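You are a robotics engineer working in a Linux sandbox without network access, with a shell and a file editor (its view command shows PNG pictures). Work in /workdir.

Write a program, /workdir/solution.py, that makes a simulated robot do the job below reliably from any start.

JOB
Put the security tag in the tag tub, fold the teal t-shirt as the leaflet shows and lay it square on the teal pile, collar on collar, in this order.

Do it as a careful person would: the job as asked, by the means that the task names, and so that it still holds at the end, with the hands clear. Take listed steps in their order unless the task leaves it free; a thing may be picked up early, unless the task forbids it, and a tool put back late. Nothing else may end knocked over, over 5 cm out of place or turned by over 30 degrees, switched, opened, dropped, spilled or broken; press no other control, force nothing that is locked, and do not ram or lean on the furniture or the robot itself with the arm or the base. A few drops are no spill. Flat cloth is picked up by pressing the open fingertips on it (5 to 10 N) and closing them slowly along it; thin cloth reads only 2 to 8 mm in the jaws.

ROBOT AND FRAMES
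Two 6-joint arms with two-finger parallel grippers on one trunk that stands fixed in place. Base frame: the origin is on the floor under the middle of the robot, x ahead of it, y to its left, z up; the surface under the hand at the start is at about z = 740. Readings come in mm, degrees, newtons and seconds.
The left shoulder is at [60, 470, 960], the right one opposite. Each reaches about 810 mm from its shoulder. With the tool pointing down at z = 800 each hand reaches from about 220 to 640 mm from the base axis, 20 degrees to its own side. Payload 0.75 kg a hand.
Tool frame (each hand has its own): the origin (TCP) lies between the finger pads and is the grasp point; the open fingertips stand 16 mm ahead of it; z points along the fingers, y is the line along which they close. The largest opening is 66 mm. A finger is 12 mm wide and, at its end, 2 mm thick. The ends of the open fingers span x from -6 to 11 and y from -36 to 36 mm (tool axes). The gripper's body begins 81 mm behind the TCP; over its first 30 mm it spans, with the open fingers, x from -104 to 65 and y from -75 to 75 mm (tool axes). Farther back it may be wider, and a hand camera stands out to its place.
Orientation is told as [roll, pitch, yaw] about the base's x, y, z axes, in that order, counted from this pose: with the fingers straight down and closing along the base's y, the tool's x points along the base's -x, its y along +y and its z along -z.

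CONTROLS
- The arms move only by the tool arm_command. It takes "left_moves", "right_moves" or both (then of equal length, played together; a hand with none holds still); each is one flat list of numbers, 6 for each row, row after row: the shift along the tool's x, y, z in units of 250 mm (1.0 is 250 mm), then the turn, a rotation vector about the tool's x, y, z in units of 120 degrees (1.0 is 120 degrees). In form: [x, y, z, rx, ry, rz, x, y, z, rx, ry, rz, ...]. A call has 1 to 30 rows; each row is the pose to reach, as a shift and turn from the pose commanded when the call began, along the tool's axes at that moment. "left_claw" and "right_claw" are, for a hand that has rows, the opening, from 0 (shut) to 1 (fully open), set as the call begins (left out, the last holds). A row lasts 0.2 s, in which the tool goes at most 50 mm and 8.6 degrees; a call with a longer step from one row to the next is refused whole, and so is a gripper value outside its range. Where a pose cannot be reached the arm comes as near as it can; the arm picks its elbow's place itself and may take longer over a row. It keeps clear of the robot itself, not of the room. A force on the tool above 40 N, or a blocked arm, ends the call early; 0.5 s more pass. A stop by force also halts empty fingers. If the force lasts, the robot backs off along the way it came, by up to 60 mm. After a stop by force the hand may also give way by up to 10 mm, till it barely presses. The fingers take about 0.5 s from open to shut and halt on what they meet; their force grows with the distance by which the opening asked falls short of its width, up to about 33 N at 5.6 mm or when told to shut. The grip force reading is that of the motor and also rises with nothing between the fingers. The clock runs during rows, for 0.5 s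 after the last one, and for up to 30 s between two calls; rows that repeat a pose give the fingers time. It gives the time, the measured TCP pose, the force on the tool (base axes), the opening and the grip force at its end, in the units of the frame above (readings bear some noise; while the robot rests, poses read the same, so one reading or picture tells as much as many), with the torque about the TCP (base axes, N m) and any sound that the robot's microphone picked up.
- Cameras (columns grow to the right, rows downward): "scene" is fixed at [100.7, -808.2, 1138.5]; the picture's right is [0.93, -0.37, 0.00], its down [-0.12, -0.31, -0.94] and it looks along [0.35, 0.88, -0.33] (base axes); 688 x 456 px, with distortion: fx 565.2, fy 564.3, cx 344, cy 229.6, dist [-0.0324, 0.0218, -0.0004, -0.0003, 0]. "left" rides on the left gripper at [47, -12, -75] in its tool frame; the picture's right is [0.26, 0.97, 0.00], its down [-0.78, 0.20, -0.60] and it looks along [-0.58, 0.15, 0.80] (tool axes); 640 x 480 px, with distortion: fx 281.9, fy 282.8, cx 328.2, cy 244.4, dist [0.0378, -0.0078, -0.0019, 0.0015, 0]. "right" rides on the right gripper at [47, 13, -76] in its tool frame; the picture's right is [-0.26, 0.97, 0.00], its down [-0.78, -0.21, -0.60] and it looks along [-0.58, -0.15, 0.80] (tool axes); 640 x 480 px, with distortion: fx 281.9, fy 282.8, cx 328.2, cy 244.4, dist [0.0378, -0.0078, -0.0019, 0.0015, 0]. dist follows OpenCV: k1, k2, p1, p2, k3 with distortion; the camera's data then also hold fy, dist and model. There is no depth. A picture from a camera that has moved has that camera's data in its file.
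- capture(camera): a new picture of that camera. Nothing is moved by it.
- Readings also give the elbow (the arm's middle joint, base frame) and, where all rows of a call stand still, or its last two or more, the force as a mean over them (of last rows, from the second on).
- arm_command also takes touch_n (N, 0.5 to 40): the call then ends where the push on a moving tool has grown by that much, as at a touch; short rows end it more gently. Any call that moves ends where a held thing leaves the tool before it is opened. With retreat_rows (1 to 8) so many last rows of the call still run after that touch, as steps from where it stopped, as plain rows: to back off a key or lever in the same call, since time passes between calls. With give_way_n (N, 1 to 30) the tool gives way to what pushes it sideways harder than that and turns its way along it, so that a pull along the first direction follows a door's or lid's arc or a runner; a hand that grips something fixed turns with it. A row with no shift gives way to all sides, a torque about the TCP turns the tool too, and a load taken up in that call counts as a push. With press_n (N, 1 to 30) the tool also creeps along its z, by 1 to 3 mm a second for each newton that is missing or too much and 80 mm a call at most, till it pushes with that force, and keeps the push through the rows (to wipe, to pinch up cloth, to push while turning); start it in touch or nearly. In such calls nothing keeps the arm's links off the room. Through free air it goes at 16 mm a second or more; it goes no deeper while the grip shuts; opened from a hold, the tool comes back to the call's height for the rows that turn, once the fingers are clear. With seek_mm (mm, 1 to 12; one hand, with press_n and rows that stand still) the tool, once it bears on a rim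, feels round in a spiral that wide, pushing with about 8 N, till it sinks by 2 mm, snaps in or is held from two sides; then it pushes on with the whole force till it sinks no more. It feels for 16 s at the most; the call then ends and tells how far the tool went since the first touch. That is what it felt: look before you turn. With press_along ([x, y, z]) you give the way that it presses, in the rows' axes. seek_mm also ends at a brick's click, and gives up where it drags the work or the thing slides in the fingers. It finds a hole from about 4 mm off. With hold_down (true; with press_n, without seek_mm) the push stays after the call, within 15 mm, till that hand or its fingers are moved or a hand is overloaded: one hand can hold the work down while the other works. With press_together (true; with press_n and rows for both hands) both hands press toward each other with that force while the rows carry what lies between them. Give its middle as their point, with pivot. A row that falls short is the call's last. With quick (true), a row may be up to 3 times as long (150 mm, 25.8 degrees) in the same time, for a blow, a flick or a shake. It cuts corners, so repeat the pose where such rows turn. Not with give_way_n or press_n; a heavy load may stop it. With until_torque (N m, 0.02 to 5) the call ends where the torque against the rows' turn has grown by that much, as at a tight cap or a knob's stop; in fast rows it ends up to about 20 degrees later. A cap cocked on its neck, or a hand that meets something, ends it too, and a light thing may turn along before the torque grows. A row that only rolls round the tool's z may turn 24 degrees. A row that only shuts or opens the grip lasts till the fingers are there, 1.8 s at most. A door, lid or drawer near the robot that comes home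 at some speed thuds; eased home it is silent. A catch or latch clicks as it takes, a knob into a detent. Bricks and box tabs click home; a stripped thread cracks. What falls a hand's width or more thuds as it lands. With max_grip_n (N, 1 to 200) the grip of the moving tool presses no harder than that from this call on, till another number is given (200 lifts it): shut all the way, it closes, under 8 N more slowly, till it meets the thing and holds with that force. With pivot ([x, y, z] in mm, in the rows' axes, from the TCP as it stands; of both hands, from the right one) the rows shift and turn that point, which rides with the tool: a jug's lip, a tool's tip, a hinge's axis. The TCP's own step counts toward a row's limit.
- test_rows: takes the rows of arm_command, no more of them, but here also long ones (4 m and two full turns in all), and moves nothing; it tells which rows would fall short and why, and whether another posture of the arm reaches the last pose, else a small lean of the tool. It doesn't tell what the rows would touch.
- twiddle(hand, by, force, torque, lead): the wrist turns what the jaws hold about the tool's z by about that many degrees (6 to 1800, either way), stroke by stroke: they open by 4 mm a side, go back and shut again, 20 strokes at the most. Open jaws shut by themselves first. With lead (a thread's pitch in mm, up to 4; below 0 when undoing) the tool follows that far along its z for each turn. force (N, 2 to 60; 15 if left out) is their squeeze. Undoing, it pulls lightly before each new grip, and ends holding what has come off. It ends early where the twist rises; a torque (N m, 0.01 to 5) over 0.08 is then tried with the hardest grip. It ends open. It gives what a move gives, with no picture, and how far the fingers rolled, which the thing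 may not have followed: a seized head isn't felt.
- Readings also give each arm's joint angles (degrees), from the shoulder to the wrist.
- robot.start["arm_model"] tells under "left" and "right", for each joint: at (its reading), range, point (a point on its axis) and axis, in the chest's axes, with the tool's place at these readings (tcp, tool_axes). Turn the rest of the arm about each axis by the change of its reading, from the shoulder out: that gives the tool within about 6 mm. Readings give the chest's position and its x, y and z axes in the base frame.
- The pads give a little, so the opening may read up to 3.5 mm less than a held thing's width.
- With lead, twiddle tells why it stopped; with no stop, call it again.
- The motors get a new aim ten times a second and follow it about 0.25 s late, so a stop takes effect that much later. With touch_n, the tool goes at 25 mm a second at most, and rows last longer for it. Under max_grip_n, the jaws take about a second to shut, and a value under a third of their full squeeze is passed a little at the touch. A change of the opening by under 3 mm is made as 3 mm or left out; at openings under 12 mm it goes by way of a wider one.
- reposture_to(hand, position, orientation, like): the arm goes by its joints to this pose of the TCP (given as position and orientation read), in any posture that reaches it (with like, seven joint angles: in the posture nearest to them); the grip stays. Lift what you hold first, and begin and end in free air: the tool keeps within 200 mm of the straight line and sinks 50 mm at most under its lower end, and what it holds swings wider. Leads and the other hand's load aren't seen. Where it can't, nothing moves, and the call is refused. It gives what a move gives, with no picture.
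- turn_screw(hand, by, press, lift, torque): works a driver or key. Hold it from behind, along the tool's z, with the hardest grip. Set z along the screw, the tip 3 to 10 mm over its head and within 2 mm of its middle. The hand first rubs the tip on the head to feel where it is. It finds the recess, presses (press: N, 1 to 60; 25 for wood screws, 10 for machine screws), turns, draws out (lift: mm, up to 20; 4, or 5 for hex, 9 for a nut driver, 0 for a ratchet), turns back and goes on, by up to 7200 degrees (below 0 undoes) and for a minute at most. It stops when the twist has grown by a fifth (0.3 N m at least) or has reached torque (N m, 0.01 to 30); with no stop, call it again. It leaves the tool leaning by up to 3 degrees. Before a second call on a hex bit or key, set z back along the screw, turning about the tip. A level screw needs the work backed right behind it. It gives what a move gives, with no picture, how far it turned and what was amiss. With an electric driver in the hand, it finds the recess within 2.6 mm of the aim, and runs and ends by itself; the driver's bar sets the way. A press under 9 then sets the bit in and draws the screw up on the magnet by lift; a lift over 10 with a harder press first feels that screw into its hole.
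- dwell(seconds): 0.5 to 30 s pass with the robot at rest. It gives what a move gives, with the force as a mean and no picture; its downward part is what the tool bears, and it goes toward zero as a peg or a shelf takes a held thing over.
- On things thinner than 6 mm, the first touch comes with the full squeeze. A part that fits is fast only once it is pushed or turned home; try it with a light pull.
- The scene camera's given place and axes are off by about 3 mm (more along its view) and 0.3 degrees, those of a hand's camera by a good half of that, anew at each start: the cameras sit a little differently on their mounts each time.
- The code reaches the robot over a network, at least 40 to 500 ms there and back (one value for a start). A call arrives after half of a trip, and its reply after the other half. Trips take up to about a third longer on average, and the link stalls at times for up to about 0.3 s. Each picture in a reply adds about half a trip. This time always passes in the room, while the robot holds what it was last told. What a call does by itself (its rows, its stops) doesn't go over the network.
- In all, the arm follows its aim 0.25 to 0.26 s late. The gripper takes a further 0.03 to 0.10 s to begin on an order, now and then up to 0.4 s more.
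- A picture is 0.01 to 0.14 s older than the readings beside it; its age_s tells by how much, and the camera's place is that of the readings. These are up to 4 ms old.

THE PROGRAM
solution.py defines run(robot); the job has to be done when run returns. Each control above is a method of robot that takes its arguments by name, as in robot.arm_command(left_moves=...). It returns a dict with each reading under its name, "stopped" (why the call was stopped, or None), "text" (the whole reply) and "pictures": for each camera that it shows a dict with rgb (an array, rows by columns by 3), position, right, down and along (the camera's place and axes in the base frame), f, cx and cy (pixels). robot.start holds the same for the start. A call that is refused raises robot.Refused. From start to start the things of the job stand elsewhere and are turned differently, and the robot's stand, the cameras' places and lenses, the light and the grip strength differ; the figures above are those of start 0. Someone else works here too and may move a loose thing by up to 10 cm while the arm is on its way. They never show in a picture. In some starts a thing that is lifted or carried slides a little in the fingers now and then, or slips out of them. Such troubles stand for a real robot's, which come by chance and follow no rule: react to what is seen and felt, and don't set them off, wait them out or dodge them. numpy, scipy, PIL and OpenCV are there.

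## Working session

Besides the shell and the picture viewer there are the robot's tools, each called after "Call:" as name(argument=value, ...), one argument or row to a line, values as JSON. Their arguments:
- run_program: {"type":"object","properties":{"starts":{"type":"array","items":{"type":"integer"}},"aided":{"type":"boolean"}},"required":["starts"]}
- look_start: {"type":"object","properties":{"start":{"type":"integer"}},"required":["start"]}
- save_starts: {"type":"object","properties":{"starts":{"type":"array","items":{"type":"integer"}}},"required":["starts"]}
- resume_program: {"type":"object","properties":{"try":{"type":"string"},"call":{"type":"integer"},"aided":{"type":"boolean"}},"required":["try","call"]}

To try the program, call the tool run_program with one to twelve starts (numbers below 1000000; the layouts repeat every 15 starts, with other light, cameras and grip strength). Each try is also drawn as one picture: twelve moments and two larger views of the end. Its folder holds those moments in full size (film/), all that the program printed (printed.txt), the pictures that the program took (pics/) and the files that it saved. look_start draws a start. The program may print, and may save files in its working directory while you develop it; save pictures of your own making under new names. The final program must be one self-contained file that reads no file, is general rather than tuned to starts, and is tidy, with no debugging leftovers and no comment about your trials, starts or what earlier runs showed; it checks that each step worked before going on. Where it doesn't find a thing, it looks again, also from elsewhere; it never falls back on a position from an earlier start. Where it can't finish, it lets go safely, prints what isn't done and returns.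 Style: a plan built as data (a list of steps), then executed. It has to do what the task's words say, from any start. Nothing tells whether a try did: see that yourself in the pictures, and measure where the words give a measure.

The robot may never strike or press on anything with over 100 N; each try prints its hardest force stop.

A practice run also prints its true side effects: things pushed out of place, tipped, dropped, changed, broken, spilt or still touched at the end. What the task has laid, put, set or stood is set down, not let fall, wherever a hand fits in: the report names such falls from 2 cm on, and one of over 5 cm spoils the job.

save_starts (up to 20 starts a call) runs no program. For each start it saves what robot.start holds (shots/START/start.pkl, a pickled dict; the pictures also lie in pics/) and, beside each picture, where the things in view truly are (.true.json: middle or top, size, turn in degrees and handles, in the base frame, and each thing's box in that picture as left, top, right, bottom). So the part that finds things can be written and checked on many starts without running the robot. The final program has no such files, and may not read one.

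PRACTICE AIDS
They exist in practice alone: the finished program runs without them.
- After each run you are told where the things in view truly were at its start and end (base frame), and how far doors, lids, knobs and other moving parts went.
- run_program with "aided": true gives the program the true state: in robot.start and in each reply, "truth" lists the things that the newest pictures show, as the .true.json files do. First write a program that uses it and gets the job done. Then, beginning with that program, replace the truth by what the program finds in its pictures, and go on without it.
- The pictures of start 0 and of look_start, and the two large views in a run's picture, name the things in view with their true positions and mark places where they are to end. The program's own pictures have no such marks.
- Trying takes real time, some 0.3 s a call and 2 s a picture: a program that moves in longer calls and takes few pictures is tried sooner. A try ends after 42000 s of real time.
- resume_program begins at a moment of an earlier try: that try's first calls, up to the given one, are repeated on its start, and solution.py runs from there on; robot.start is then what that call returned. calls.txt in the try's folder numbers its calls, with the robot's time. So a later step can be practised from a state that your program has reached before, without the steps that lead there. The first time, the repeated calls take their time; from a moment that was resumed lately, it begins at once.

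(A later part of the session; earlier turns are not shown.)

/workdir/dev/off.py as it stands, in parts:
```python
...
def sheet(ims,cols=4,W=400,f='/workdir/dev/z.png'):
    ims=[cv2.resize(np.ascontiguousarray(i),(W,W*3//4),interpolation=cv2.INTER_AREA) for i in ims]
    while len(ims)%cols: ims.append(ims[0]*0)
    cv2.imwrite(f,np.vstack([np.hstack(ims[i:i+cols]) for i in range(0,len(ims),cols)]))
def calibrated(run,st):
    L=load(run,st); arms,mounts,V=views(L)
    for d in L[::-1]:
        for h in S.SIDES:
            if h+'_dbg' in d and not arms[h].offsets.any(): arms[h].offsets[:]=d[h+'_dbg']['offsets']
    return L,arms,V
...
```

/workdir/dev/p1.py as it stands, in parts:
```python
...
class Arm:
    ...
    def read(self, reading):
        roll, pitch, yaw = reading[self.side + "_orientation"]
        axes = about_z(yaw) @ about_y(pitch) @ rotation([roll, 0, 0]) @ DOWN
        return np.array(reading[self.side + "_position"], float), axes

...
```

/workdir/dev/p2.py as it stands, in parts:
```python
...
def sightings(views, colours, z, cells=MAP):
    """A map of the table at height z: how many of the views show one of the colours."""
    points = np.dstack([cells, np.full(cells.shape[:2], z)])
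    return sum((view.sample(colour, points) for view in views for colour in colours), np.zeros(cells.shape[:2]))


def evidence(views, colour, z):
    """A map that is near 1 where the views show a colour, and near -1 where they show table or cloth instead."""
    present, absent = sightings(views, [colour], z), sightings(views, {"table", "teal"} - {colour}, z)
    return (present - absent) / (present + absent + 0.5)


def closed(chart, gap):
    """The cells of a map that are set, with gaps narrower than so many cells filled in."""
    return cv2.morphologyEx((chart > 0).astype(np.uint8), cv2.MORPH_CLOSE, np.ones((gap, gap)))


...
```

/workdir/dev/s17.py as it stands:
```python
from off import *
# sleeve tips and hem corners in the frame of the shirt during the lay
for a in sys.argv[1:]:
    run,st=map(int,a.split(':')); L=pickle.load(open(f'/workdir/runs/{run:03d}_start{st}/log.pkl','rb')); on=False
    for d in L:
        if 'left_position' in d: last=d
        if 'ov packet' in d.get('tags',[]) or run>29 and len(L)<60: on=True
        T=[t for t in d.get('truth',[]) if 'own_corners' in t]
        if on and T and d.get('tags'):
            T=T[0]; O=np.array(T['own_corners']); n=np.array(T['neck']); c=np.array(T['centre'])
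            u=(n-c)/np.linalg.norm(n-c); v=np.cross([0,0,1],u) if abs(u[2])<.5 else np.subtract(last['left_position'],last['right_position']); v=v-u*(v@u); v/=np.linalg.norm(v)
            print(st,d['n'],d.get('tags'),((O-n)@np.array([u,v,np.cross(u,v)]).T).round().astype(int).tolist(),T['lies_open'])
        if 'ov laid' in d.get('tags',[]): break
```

Call:
run_program(
  starts=[30,32,49,36,38,40,31,37,39,41,42,44],
  aided=true,
)

```text
start 30: the program ran to its end; ended at 287 s after 173 calls; force stops 0; side effects: none; picture: runs/036_start30/film.png
truly, at the start (base frame, mm): security tag middle [411.0, 321.0, 751.0], turned -129.0 degrees; tag tub top [371.0, -288.0, 744.0], turned -61.0 degrees; teal t-shirt middle [501.0, 142.0, 744.0], its own corners (two of the hem, then the upper outer ends) [[294.0, 305.0, 745.0], [593.0, 162.0, 747.0], [618.0, -115.0, 743.0], [543.0, 382.0, 741.0]], the middle of its top edge [666.0, 147.0, 742.0], 75% lying open; tag tub middle [371.0, -288.0, 760.0], turned -61.0 degrees; folded teal t-shirt middle [610.0, -310.0, 792.0], turned -62.0 degrees; folded teal t-shirt middle [612.0, -307.0, 771.0], turned -61.0 degrees; folded teal t-shirt middle [611.0, -316.0, 750.0], turned -64.0 degrees
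truly, at the end (base frame, mm): security tag middle [368.0, -286.0, 755.0], turned 167.0 degrees; teal t-shirt middle [600.0, -316.0, 814.0], its own corners (two of the hem, then the upper outer ends) [[647.0, -271.0, 816.0], [691.0, -322.0, 811.0], [651.0, -332.0, 810.0], [658.0, -230.0, 803.0]], the middle of its top edge [716.0, -300.0, 804.0], 31% lying open; folded teal t-shirt middle [605.0, -317.0, 792.0], turned -66.0 degrees; folded teal t-shirt middle [608.0, -316.0, 771.0], turned -63.0 degrees; folded teal t-shirt middle [605.0, -318.0, 750.0], turned -65.0 degrees; tag tub middle [371.0, -288.0, 760.0], turned -61.0 degrees
Done.

start 32: the program ran to its end; ended at 322 s after 173 calls; force stops 0; side effects: none; picture: runs/036_start32/film.png
truly, at the start (base frame, mm): security tag middle [474.0, 412.0, 751.0], turned 11.0 degrees; tag tub top [327.0, -330.0, 744.0], turned -95.0 degrees; teal t-shirt middle [499.0, 60.0, 744.0], its own corners (two of the hem, then the upper outer ends) [[305.0, 239.0, 746.0], [592.0, 73.0, 747.0], [595.0, -205.0, 742.0], [559.0, 296.0, 741.0]], the middle of its top edge [664.0, 52.0, 742.0], 75% lying open; tag tub middle [327.0, -330.0, 760.0], turned -95.0 degrees; folded teal t-shirt middle [515.0, -421.0, 792.0], turned -88.0 degrees; folded teal t-shirt middle [522.0, -413.0, 771.0], turned -87.0 degrees; folded teal t-shirt middle [517.0, -422.0, 750.0], turned -89.0 degrees
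truly, at the end (base frame, mm): security tag middle [320.0, -336.0, 755.0], turned 39.0 degrees; tag tub top [327.0, -330.0, 744.0], turned -95.0 degrees; teal t-shirt middle [510.0, -423.0, 816.0], its own corners (two of the hem, then the upper outer ends) [[577.0, -392.0, 811.0], [574.0, -461.0, 811.0], [543.0, -495.0, 813.0], [566.0, -461.0, 833.0]], the middle of its top edge [625.0, -422.0, 804.0], 29% lying open; folded teal t-shirt middle [517.0, -418.0, 792.0], turned -91.0 degrees; folded teal t-shirt middle [524.0, -420.0, 771.0], turned -90.0 degrees; folded teal t-shirt middle [521.0, -422.0, 750.0], turned -91.0 degrees; tag tub middle [327.0, -330.0, 760.0], turned -95.0 degrees
Done.

start 49: the program ran to its end; ended at 337 s after 169 calls; force stops 0; side effects: none; picture: runs/036_start49/film.png
truly, at the start (base frame, mm): security tag middle [333.0, 396.0, 751.0], turned -28.0 degrees; tag tub top [350.0, -366.0, 744.0], turned -90.0 degrees; teal t-shirt middle [464.0, 99.0, 744.0], its own corners (two of the hem, then the upper outer ends) [[240.0, 238.0, 746.0], [554.0, 129.0, 747.0], [609.0, -143.0, 743.0], [479.0, 343.0, 741.0]], the middle of its top edge [628.0, 122.0, 742.0], 75% lying open; tag tub middle [350.0, -366.0, 760.0], turned -90.0 degrees; folded teal t-shirt middle [555.0, -357.0, 792.0], turned -73.0 degrees; folded teal t-shirt middle [560.0, -351.0, 771.0], turned -72.0 degrees; folded teal t-shirt middle [557.0, -356.0, 750.0], turned -74.0 degrees
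truly, at the end (base frame, mm): security tag middle [349.0, -367.0, 755.0], turned 44.0 degrees; tag tub top [350.0, -366.0, 744.0], turned -90.0 degrees; teal t-shirt middle [561.0, -359.0, 815.0], its own corners (two of the hem, then the upper outer ends) [[609.0, -342.0, 811.0], [639.0, -381.0, 809.0], [624.0, -411.0, 818.0], [621.0, -365.0, 824.0]], the middle of its top edge [677.0, -332.0, 800.0], 29% lying open; folded teal t-shirt middle [561.0, -355.0, 792.0], turned -75.0 degrees; folded teal t-shirt middle [566.0, -349.0, 771.0], turned -74.0 degrees; folded teal t-shirt middle [562.0, -350.0, 750.0], turned -75.0 degrees; tag tub middle [350.0, -366.0, 760.0], turned -90.0 degrees
Done.

start 36: the program ran to its end; ended at 152 s after 122 calls; force stops 0; side effects: none; picture: runs/036_start36/film.png
truly, at the start (base frame, mm): security tag middle [329.0, 346.0, 751.0], turned -101.0 degrees; tag tub top [282.0, -323.0, 744.0], turned -103.0 degrees; teal t-shirt middle [478.0, 105.0, 744.0], its own corners (two of the hem, then the upper outer ends) [[244.0, 227.0, 746.0], [564.0, 141.0, 747.0], [640.0, -126.0, 743.0], [474.0, 349.0, 741.0]], the middle of its top edge [639.0, 140.0, 742.0], 75% lying open; tag tub middle [282.0, -323.0, 760.0], turned -103.0 degrees; folded teal t-shirt middle [491.0, -322.0, 792.0], turned -93.0 degrees; folded teal t-shirt middle [497.0, -319.0, 771.0], turned -92.0 degrees; folded teal t-shirt middle [491.0, -327.0, 750.0], turned -94.0 degrees
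truly, at the end (base frame, mm): security tag middle [297.0, -232.0, 752.0], turned -22.0 degrees; tag tub top [282.0, -323.0, 744.0], turned -103.0 degrees; teal t-shirt middle [478.0, 105.0, 744.0], its own corners (two of the hem, then the upper outer ends) [[244.0, 227.0, 746.0], [564.0, 141.0, 747.0], [640.0, -126.0, 743.0], [474.0, 349.0, 741.0]], the middle of its top edge [639.0, 140.0, 742.0], 75% lying open; tag tub middle [282.0, -323.0, 760.0], turned -103.0 degrees; folded teal t-shirt middle [491.0, -322.0, 792.0], turned -93.0 degrees; folded teal t-shirt middle [497.0, -319.0, 771.0], turned -92.0 degrees; folded teal t-shirt middle [491.0, -327.0, 750.0], turned -94.0 degrees
put the security tag in the tub: a move ended early: stopped in row 9 (right hand): the held thing left the tool; the commanded pose is now the measured one
put the security tag in the tub: the tag is not in the tub
put the security tag in the tub: the tag is no longer where it was
put the security tag in the tub: the tag is not in the tub
put the security tag in the tub: the tag is no longer where it was
put the security tag in the tub: the tag is not in the tub
put the security tag in the tub: the tag is no longer where it was
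put the security tag in the tub: the tag is not in the tub
put the security tag in the tub: the left hand cannot reach [599. -82. 947.]
put the security tag in the tub: the tag is not in the tub
put the security tag in the tub: the tag is no longer where it was
put the security tag in the tub: the tag is not in the tub
put the security tag in the tub: the tag is no longer where it was
put the security tag in the tub: the tag is not in the tub
Not done: put the security tag in the tub; draw the shirt in front of the robot; spread it face down and fold its near side in; set it straight; fold its far side and sleeve in; fold hem and collar together, face up; draw the folded shirt aside; slide the pile within reach of both hands; lay the shirt on the pile; pat it square.

start 38: the program ran to its end; ended at 298 s after 174 calls; force stops 0; side effects: none; picture: runs/036_start38/film.png
truly, at the start (base frame, mm): security tag middle [323.0, 376.0, 751.0], turned -35.0 degrees; tag tub top [300.0, -336.0, 744.0], turned -99.0 degrees; teal t-shirt middle [462.0, 107.0, 744.0], its own corners (two of the hem, then the upper outer ends) [[244.0, 255.0, 745.0], [553.0, 133.0, 747.0], [597.0, -141.0, 743.0], [487.0, 349.0, 741.0]], the middle of its top edge [627.0, 123.0, 742.0], 75% lying open; tag tub middle [300.0, -336.0, 760.0], turned -99.0 degrees
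truly, at the end (base frame, mm): security tag middle [293.0, -340.0, 755.0], turned 36.0 degrees; tag tub top [300.0, -336.0, 744.0], turned -99.0 degrees; teal t-shirt middle [526.0, -311.0, 815.0], its own corners (two of the hem, then the upper outer ends) [[617.0, -283.0, 817.0], [614.0, -381.0, 811.0], [537.0, -367.0, 810.0], [571.0, -349.0, 825.0]], the middle of its top edge [637.0, -318.0, 804.0], 29% lying open; folded teal t-shirt middle [539.0, -314.0, 792.0], turned -92.0 degrees; folded teal t-shirt middle [544.0, -313.0, 771.0], turned -91.0 degrees; folded teal t-shirt middle [540.0, -314.0, 750.0], turned -92.0 degrees; tag tub middle [300.0, -336.0, 760.0], turned -99.0 degrees
Done.

start 40: the program ran to its end; ended at 314 s after 174 calls; force stops 0; side effects: none; picture: runs/036_start40/film.png
truly, at the start (base frame, mm): security tag middle [419.0, 319.0, 751.0], turned -7.0 degrees; tag tub top [305.0, -334.0, 744.0], turned -117.0 degrees; teal t-shirt middle [434.0, -29.0, 744.0], its own corners (two of the hem, then the upper outer ends) [[224.0, 129.0, 746.0], [526.0, -6.0, 747.0], [557.0, -283.0, 743.0], [470.0, 212.0, 741.0]], the middle of its top edge [600.0, -20.0, 742.0], 75% lying open; tag tub middle [305.0, -334.0, 760.0], turned -117.0 degrees
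truly, at the end (base frame, mm): security tag middle [298.0, -335.0, 755.0], turned 17.0 degrees; tag tub top [305.0, -334.0, 744.0], turned -117.0 degrees; teal t-shirt middle [517.0, -472.0, 816.0], its own corners (two of the hem, then the upper outer ends) [[585.0, -448.0, 812.0], [572.0, -524.0, 811.0], [565.0, -525.0, 813.0], [557.0, -512.0, 828.0]], the middle of its top edge [638.0, -494.0, 800.0], 30% lying open; folded teal t-shirt middle [523.0, -471.0, 792.0], turned -100.0 degrees; folded teal t-shirt middle [528.0, -475.0, 771.0], turned -98.0 degrees; folded teal t-shirt middle [524.0, -476.0, 750.0], turned -99.0 degrees; tag tub middle [305.0, -334.0, 760.0], turned -117.0 degrees
Done.

start 31: the program ran to its end; ended at 283 s after 166 calls; force stops 0; side effects: none; picture: runs/036_start31/film.png
truly, at the start (base frame, mm): security tag middle [270.0, 297.0, 751.0], turned 86.0 degrees; tag tub top [343.0, -331.0, 744.0], turned -99.0 degrees; teal t-shirt middle [430.0, 76.0, 744.0], its own corners (two of the hem, then the upper outer ends) [[225.0, 241.0, 746.0], [522.0, 95.0, 747.0], [544.0, -182.0, 743.0], [474.0, 316.0, 741.0]], the middle of its top edge [596.0, 79.0, 742.0], 75% lying open; tag tub middle [343.0, -331.0, 760.0], turned -99.0 degrees
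truly, at the end (base frame, mm): security tag middle [345.0, -328.0, 755.0], turned -143.0 degrees; tag tub top [343.0, -331.0, 744.0], turned -99.0 degrees; teal t-shirt middle [554.0, -381.0, 817.0], its own corners (two of the hem, then the upper outer ends) [[617.0, -339.0, 812.0], [638.0, -403.0, 813.0], [631.0, -411.0, 820.0], [578.0, -426.0, 827.0]], the middle of its top edge [664.0, -350.0, 808.0], 27% lying open; folded teal t-shirt middle [564.0, -375.0, 792.0], turned -79.0 degrees; folded teal t-shirt middle [569.0, -366.0, 771.0], turned -77.0 degrees; folded teal t-shirt middle [565.0, -368.0, 750.0], turned -78.0 degrees; tag tub middle [343.0, -331.0, 760.0], turned -99.0 degrees
Done.

start 37: the program ran to its end; ended at 296 s after 173 calls; force stops 0; side effects: none; picture: runs/036_start37/film.png
truly, at the start (base frame, mm): security tag middle [335.0, 352.0, 751.0], turned 105.0 degrees; tag tub top [326.0, -330.0, 744.0], turned -89.0 degrees; teal t-shirt middle [489.0, 132.0, 744.0], its own corners (two of the hem, then the upper outer ends) [[277.0, 289.0, 746.0], [581.0, 155.0, 747.0], [613.0, -121.0, 742.0], [524.0, 374.0, 741.0]], the middle of its top edge [654.0, 142.0, 742.0], 75% lying open; tag tub middle [326.0, -330.0, 760.0], turned -89.0 degrees; folded teal t-shirt middle [558.0, -319.0, 792.0], turned -107.0 degrees; folded teal t-shirt middle [563.0, -319.0, 771.0], turned -106.0 degrees; folded teal t-shirt middle [556.0, -321.0, 750.0], turned -109.0 degrees
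truly, at the end (base frame, mm): security tag middle [327.0, -332.0, 755.0], turned 137.0 degrees; tag tub top [326.0, -330.0, 744.0], turned -89.0 degrees; teal t-shirt middle [557.0, -323.0, 816.0], its own corners (two of the hem, then the upper outer ends) [[627.0, -315.0, 814.0], [611.0, -395.0, 812.0], [561.0, -397.0, 814.0], [571.0, -358.0, 831.0]], the middle of its top edge [674.0, -344.0, 804.0], 30% lying open; folded teal t-shirt middle [563.0, -318.0, 792.0], turned -104.0 degrees; folded teal t-shirt middle [568.0, -323.0, 771.0], turned -103.0 degrees; folded teal t-shirt middle [565.0, -316.0, 750.0], turned -100.0 degrees; tag tub middle [326.0, -330.0, 760.0], turned -89.0 degrees
Done.

start 39: the program ran to its end; ended at 367 s after 167 calls; force stops 0; side effects: none; picture: runs/036_start39/film.png
truly, at the start (base frame, mm): security tag middle [346.0, 301.0, 751.0], turned -79.0 degrees; tag tub top [261.0, -351.0, 744.0], turned -85.0 degrees; teal t-shirt middle [431.0, 35.0, 744.0], its own corners (two of the hem, then the upper outer ends) [[229.0, 204.0, 746.0], [524.0, 52.0, 747.0], [540.0, -225.0, 743.0], [481.0, 274.0, 741.0]], the middle of its top edge [597.0, 35.0, 742.0], 75% lying open; tag tub middle [261.0, -351.0, 760.0], turned -85.0 degrees; folded teal t-shirt middle [468.0, -370.0, 792.0], turned -71.0 degrees; folded teal t-shirt middle [472.0, -365.0, 771.0], turned -70.0 degrees; folded teal t-shirt middle [470.0, -371.0, 750.0], turned -73.0 degrees
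truly, at the end (base frame, mm): security tag middle [257.0, -351.0, 755.0], turned -40.0 degrees; teal t-shirt middle [463.0, -377.0, 815.0], its own corners (two of the hem, then the upper outer ends) [[519.0, -283.0, 806.0], [542.0, -407.0, 808.0], [547.0, -422.0, 816.0], [483.0, -380.0, 807.0]], the middle of its top edge [577.0, -338.0, 804.0], 32% lying open; folded teal t-shirt middle [470.0, -367.0, 792.0], turned -74.0 degrees; folded teal t-shirt middle [474.0, -362.0, 771.0], turned -73.0 degrees; folded teal t-shirt middle [470.0, -362.0, 750.0], turned -75.0 degrees; tag tub middle [261.0, -351.0, 760.0], turned -85.0 degrees; folding leaflet middle [708.0, 45.0, 873.0], turned -89.0 degrees
Done.

start 41: the program ran to its end; ended at 316 s after 175 calls; force stops 0; side effects: none; picture: runs/036_start41/film.png
truly, at the start (base frame, mm): security tag middle [233.0, 430.0, 751.0], turned 63.0 degrees; tag tub top [236.0, -293.0, 744.0], turned -90.0 degrees; teal t-shirt middle [433.0, 118.0, 744.0], its own corners (two of the hem, then the upper outer ends) [[203.0, 247.0, 744.0], [521.0, 151.0, 747.0], [585.0, -119.0, 743.0], [439.0, 362.0, 741.0]], the middle of its top edge [596.0, 147.0, 742.0], 75% lying open; folded teal t-shirt middle [433.0, -312.0, 792.0], turned -90.0 degrees; folded teal t-shirt middle [441.0, -307.0, 771.0], turned -89.0 degrees; tag tub middle [236.0, -293.0, 760.0], turned -90.0 degrees; folded teal t-shirt middle [433.0, -315.0, 750.0], turned -92.0 degrees; folding leaflet middle [724.0, -41.0, 873.0], turned -95.0 degrees
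truly, at the end (base frame, mm): security tag middle [227.0, -296.0, 755.0], turned 49.0 degrees; tag tub top [236.0, -293.0, 744.0], turned -90.0 degrees; teal t-shirt middle [433.0, -316.0, 815.0], its own corners (two of the hem, then the upper outer ends) [[479.0, -277.0, 816.0], [503.0, -369.0, 807.0], [515.0, -393.0, 806.0], [480.0, -338.0, 824.0]], the middle of its top edge [557.0, -318.0, 803.0], 30% lying open; folded teal t-shirt middle [439.0, -316.0, 792.0], turned -94.0 degrees; folded teal t-shirt middle [443.0, -315.0, 771.0], turned -92.0 degrees; folded teal t-shirt middle [439.0, -317.0, 750.0], turned -93.0 degrees; tag tub middle [236.0, -293.0, 760.0], turned -90.0 degrees
pat it square: the shirt juts out 18 mm over the pile
Not done: pat it square.

start 42: the program ran to its end; ended at 337 s after 175 calls; force stops 0; side effects: none; picture: runs/036_start42/film.png
truly, at the start (base frame, mm): security tag middle [410.0, 323.0, 751.0], turned 26.0 degrees; tag tub top [264.0, -344.0, 744.0], turned -95.0 degrees; teal t-shirt middle [431.0, 1.0, 744.0], its own corners (two of the hem, then the upper outer ends) [[221.0, 162.0, 745.0], [522.0, 23.0, 747.0], [551.0, -254.0, 743.0], [469.0, 242.0, 741.0]], the middle of its top edge [596.0, 8.0, 742.0], 75% lying open; tag tub middle [264.0, -344.0, 760.0], turned -95.0 degrees; folded teal t-shirt middle [482.0, -482.0, 792.0], turned -73.0 degrees; folded teal t-shirt middle [486.0, -475.0, 771.0], turned -72.0 degrees
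truly, at the end (base frame, mm): security tag middle [260.0, -347.0, 755.0], turned 44.0 degrees; tag tub top [264.0, -344.0, 744.0], turned -95.0 degrees; teal t-shirt middle [485.0, -489.0, 816.0], its own corners (two of the hem, then the upper outer ends) [[549.0, -444.0, 812.0], [572.0, -522.0, 811.0], [554.0, -544.0, 811.0], [514.0, -512.0, 831.0]], the middle of its top edge [592.0, -455.0, 804.0], 29% lying open; folded teal t-shirt middle [492.0, -481.0, 792.0], turned -77.0 degrees; folded teal t-shirt middle [498.0, -476.0, 771.0], turned -76.0 degrees; folded teal t-shirt middle [495.0, -477.0, 750.0], turned -77.0 degrees; tag tub middle [264.0, -344.0, 760.0], turned -95.0 degrees
Done.

start 44: the program ran to its end; ended at 314 s after 181 calls; force stops 0; side effects: none; picture: runs/036_start44/film.png
truly, at the start (base frame, mm): security tag middle [354.0, 405.0, 751.0], turned -120.0 degrees; tag tub top [256.0, -289.0, 744.0], turned -67.0 degrees; teal t-shirt middle [443.0, 178.0, 744.0], its own corners (two of the hem, then the upper outer ends) [[223.0, 324.0, 746.0], [533.0, 205.0, 747.0], [580.0, -69.0, 743.0], [465.0, 421.0, 741.0]], the middle of its top edge [608.0, 196.0, 742.0], 75% lying open; tag tub middle [256.0, -289.0, 760.0], turned -67.0 degrees; folded teal t-shirt middle [476.0, -328.0, 792.0], turned -97.0 degrees; folded teal t-shirt middle [482.0, -329.0, 771.0], turned -96.0 degrees; folded teal t-shirt middle [475.0, -337.0, 750.0], turned -99.0 degrees; folding leaflet middle [742.0, 158.0, 873.0], turned -97.0 degrees
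truly, at the end (base frame, mm): security tag middle [247.0, -286.0, 755.0], turned -22.0 degrees; teal t-shirt middle [461.0, -333.0, 815.0], its own corners (two of the hem, then the upper outer ends) [[541.0, -302.0, 811.0], [526.0, -387.0, 818.0], [489.0, -376.0, 807.0], [514.0, -372.0, 828.0]], the middle of its top edge [573.0, -364.0, 805.0], 30% lying open; folded teal t-shirt middle [468.0, -326.0, 792.0], turned -98.0 degrees; folded teal t-shirt middle [478.0, -334.0, 771.0], turned -99.0 degrees; folded teal t-shirt middle [474.0, -335.0, 750.0], turned -100.0 degrees; tag tub middle [256.0, -289.0, 760.0], turned -67.0 degrees; folding leaflet middle [742.0, 158.0, 873.0], turned -97.0 degrees
Done.
```

```bash
cd /workdir/dev; S="30 32 49 38 40 31 37 39 41 42 44"; python3 s16.py ov_laid 8 $(for s in $S; do echo 36:$s; done) | cut -d' ' -f1,4- | sed 's/pile.*//'; for s in $S; do echo -n "$s: "; grep overhang ../runs/036_start$s/notes.txt | awk '{printf "%.0f ", $2}'; grep askew ../runs/036_start$s/notes.txt | awk '{printf "askew %.0f ", $2}';  python3 s17.py 36:$s | grep "ov met" | cut -d']' -f2-; done; grep -E "TROUBLE|find white|   tag " ../runs/036_start36/notes.txt | cut -c1-130 | head -24
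```

```text
30 [-112  -84] [  91 -119] [100  94] [-104   94] neck [108. -30.] W 213 top 34.0 
30 [-112  -84] [  95 -107] [ 82 114] [-103   95] neck [108. -30.] W 220 top 34.0 
30 [-110  -86] [  98 -104] [ 83 115] [-104   94] neck [108. -30.] W 219 top 34.0 
32 [-109  -81] [108 -96] [99 89] [-105   88] neck [108.  -5.] W 184 top 38.0 
49 [-104  -89] [ 106 -105] [104  95] [-98  88] neck [117. -11.] W 200 top 35.0 
49 [-103  -90] [109 -96] [105  93] [-98  86] neck [119.  -9.] W 190 top 35.0 
38 [-108  -80] [ 94 -90] [ 90 102] [-112   87] neck [98.  0.] W 192 top 34.0 
40 [-111  -83] [ 105 -105] [110  81] [-104   89] neck [116.  -6.] W 194 top 33.0 
40 [-111  -83] [110 -92] [110  81] [-104   89] neck [117.  -5.] W 182 top 33.0 
31 [-106  -80] [102 -96] [94 85] [-113   83] neck [102.   4.] W 181 top 38.0 
37 [-104  -88] [117 -82] [105  93] [-103   92] neck [113.  -0.] W 181 top 35.0 
37 [-101  -90] [117 -81] [105  93] [-103   92] neck [113.   0.] W 183 top 37.0 
39 [-108  -93] [ 111 -104] [94 95] [-108   96] neck [111.  -4.] W 200 top 37.0 
39 [-107  -94] [108 -98] [92 93] [-109   96] neck [110.  -4.] W 194 top 37.0 
41 [-101  -89] [122 -74] [ 94 106] [-116   90] neck [117.   4.] W 194 top 34.0 
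41 [-100  -89] [123 -75] [94 99] [-115   90] neck [118.   4.] W 188 top 33.0 
42 [-105  -91] [105 -99] [98 91] [-102   87] neck [102.   1.] W 190 top 35.0 
42 [-105  -91] [104 -97] [97 92] [-102   87] neck [103.   1.] W 189 top 35.0 
44 [-110  -85] [  85 -120] [110  75] [-98  88] neck [108. -23.] W 209 top 35.0 
44 [-111  -84] [  79 -118] [110  73] [-97  91] neck [108. -24.] W 208 top 34.0 
30: 25 18 15 askew -2  [[-50, 40, 2], [-33, -29, 5], [-73, -21, -4], [-94, -28, 13]] 0.27
32: 6 askew 7  [[-62, 32, 0], [-61, -31, 3], [-106, -66, -3], [-102, -35, 21]] 0.28
49: 14 8 askew 12  [[-63, 21, 0], [-50, -45, 3], [-87, -68, -2], [-104, -39, 13]] 0.28
38: 7 askew 37  [[-41, 28, 3], [-15, -42, 5], [-96, -46, -3], [-113, -41, 11]] 0.27
40: 15 7 askew 28  [[-69, 22, 1], [-65, -40, 1], [-86, -57, 0], [-114, -36, 16]] 0.28
31: 5 askew 15  [[-42, 22, 2], [-38, -38, 4], [-57, -47, 2], [-111, -48, 11]] 0.26
37: 12 8 askew 17  [[-31, 36, 3], [-31, -56, 3], [-80, -90, 7], [-101, -34, 15]] 0.28
39: 14 10 askew 0  [[-35, 76, -6], [-45, -43, -2], [-67, -63, 2], [-120, -24, 17]] 0.31
41: 19 18 askew 12  [[-83, 44, -6], [-54, -20, -8], [-72, -69, -5], [-90, -31, 8]] 0.27
42: 9 8 askew 6  [[-43, 28, 1], [-46, -39, 4], [-79, -57, -1], [-107, -38, 20]] 0.27
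44: 19 5 askew 19  [[-55, 54, -1], [-36, -34, 6], [-77, -26, -6], [-106, -46, 8]] 0.28
   find white 48 [332. 348. -90.] 0.92
   find white 48 [332. 348.  75.] 0.89
   tag [331.6 343.9  77.9] 45 False [ 332.2  346.9  744.  -102.1    0.     0. ]
   find white 48 [320. -48.   0.] 0.96
   tag [322.9 -47.8  -0.2] 48 False [325.9 -47.8 744.   -0.2   0.    0. ]
TROUBLE put the security tag in the tub a move ended early: stopped in row 9 (right hand): the held thing left the tool; the comma
TROUBLE put the security tag in the tub the tag is not in the tub
   find white 48 [ 456. -500.    0.] 0.84
   find white 48 [ 484. -612.  -30.] -0.0
TROUBLE put the security tag in the tub the tag is no longer where it was
TROUBLE put the security tag in the tub the tag is not in the tub
   find white 48 [ 448. -500.    0.] 0.82
   find white 48 [ 480. -616.  -90.] -0.0
TROUBLE put the security tag in the tub the tag is no longer where it was
TROUBLE put the security tag in the tub the tag is not in the tub
   find white 48 [ 460. -500.  -15.] 0.83
   find white 48 [ 524. -620.  -30.] 0.0
TROUBLE put the security tag in the tub the tag is no longer where it was
TROUBLE put the security tag in the tub the tag is not in the tub
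   find white 48 [ 444. -504.  -15.] 0.74
   find white 48 [ 680. -228.  -90.] 0.79
TROUBLE put the security tag in the tub the left hand cannot reach [599. -82. 947.]
TROUBLE put the security tag in the tub the tag is not in the tub
   find white 48 [ 460. -504.    0.] 0.81
```

View /workdir/dev/z.png

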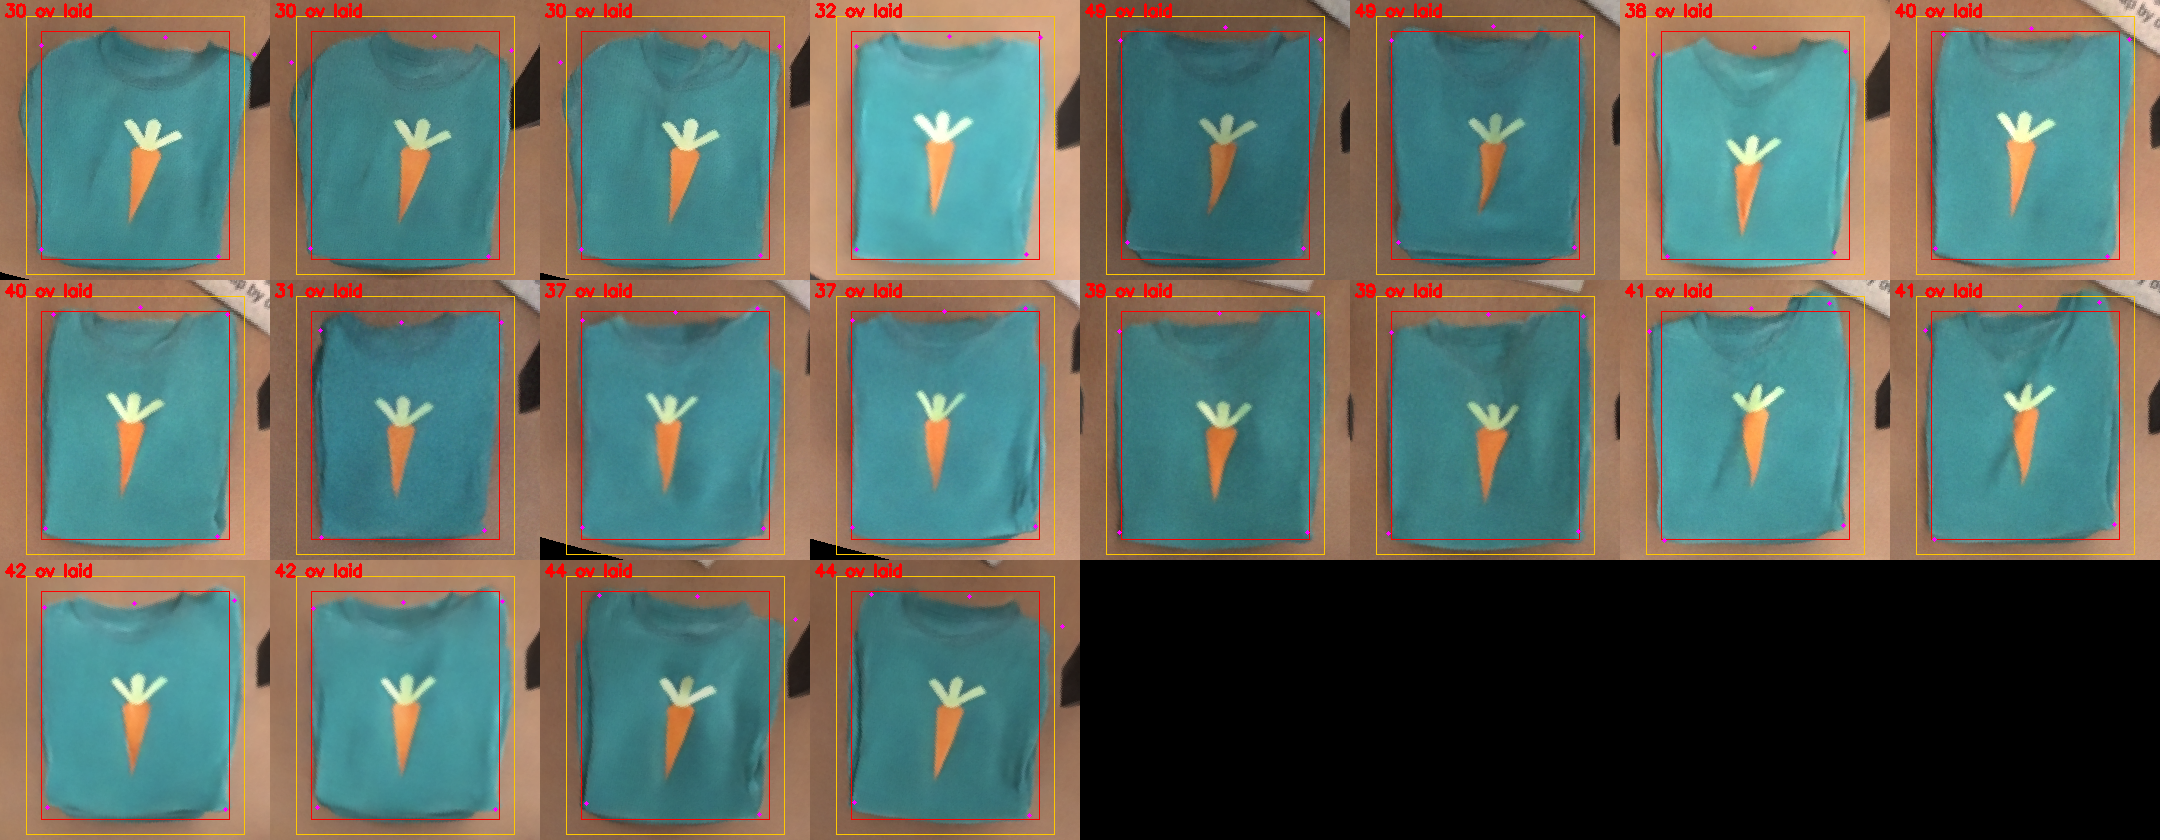

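```bash
cd /workdir/dev; cat > t30.py <<'E'
from off import *
import re
L,arms,V=calibrated(36,36); N=open('/workdir/runs/036_start36/notes.txt').read()
print(re.findall(r'   things.*',N)); blk=N.split('STEP put the security tag in the tub 1')[1].split('find white')[0]
ns=[int(x) for x in re.findall(r'(\d+) capture',blk)]; vs=[v for v in V if v.n in ns]; print(ns)
e=S.evidence(vs,'white',750); top=S.closed(S.sightings(V[:7],['table','teal'],740),19)
def show(m): return cv2.resize(cv2.cvtColor(np.clip(m*127+128,0,255).astype(np.uint8).T[::-1,::-1].copy(),cv2.COLOR_GRAY2BGR),(640,480),interpolation=cv2.INTER_NEAREST)
ims=[]
for v in vs:
    im=v.rgb[:,:,::-1].copy(); im[v.masks['white']>0]=(255,0,255); ims.append(im[::-1,::-1])
sheet(ims+[show(e),show(e*top)],3,560)
E
python3 t30.py; python3 s17.py 36:30 36:44 | grep -E "met|over|laid"; for s in 30 32 49 38 40 31 37 39 41 42 44; do grep -B1 "#### ov met" ../runs/036_start$s/notes.txt | head -1; done
```

```text
['   things [549.7 108.1  18.9] [ 490.6 -320.2   -3.1] [ 281.6 -319.9   76.5]']
[31, 32, 34, 35]
30 119 ['ov met'] [[-50, 40, 2], [-33, -29, 5], [-73, -21, -4], [-94, -28, 13]] 0.27
30 128 ['over pile'] [[-47, 35, -21], [-17, -10, -17], [-60, -13, -28], [-33, 68, -13]] 0.1
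30 133 ['ov laid'] [[-66, 39, 7], [-27, -23, 4], [-69, -23, 0], [-49, 77, -6]] 0.32
44 133 ['ov met'] [[-55, 54, -1], [-36, -34, 6], [-77, -26, -6], [-106, -46, 8]] 0.28
44 142 ['over pile'] [[-45, 59, -28], [-27, -20, -20], [-72, -27, -32], [-90, -34, 12]] 0.1
44 147 ['ov laid'] [[-47, 53, 3], [-40, -35, 11], [-76, -34, -4], [-56, -25, 20]] 0.31
   pile [484.2 -94.2  40.7] 192 [[484, -97, 40], [486, -91, 43], [486, -91, 40]]
   pile [ 431.9 -109.5   29.8] 234 [[438, -112, 29], [439, -109, 31], [434, -106, 30]]
   pile [435.9 -97.5  38.7] 204 [[437, -101, 38], [439, -95, 40], [439, -96, 38]]
   pile [465.1 -93.3  44.4] 189 [[465, -96, 44], [465, -90, 46], [466, -92, 44]]
   pile [443.2 -99.5  34.5] 216 [[444, -103, 34], [446, -97, 36], [445, -98, 34]]
   pile [442.6 -96.4  38.8] 210 [[441, -104, 38], [442, -96, 40], [443, -98, 38]]
   pile [507.2 -94.7  42.1] 176 [[511, -99, 42], [511, -94, 44], [510, -95, 42]]
   pile [ 404.4 -100.    14.3] 219 [[407, -96, 14], [411, -92, 16], [407, -98, 14]]
   pile [411.4 -97.5  21.7] 230 [[408, -101, 22], [411, -97, 25], [409, -96, 23]]
   pile [ 432.1 -108.9    6.5] 245 [[432, -108, 6], [436, -103, 8], [430, -109, 7]]
   pile [430.8 -96.5  32.5] 180 [[434, -104, 32], [436, -97, 34], [434, -99, 32]]
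```

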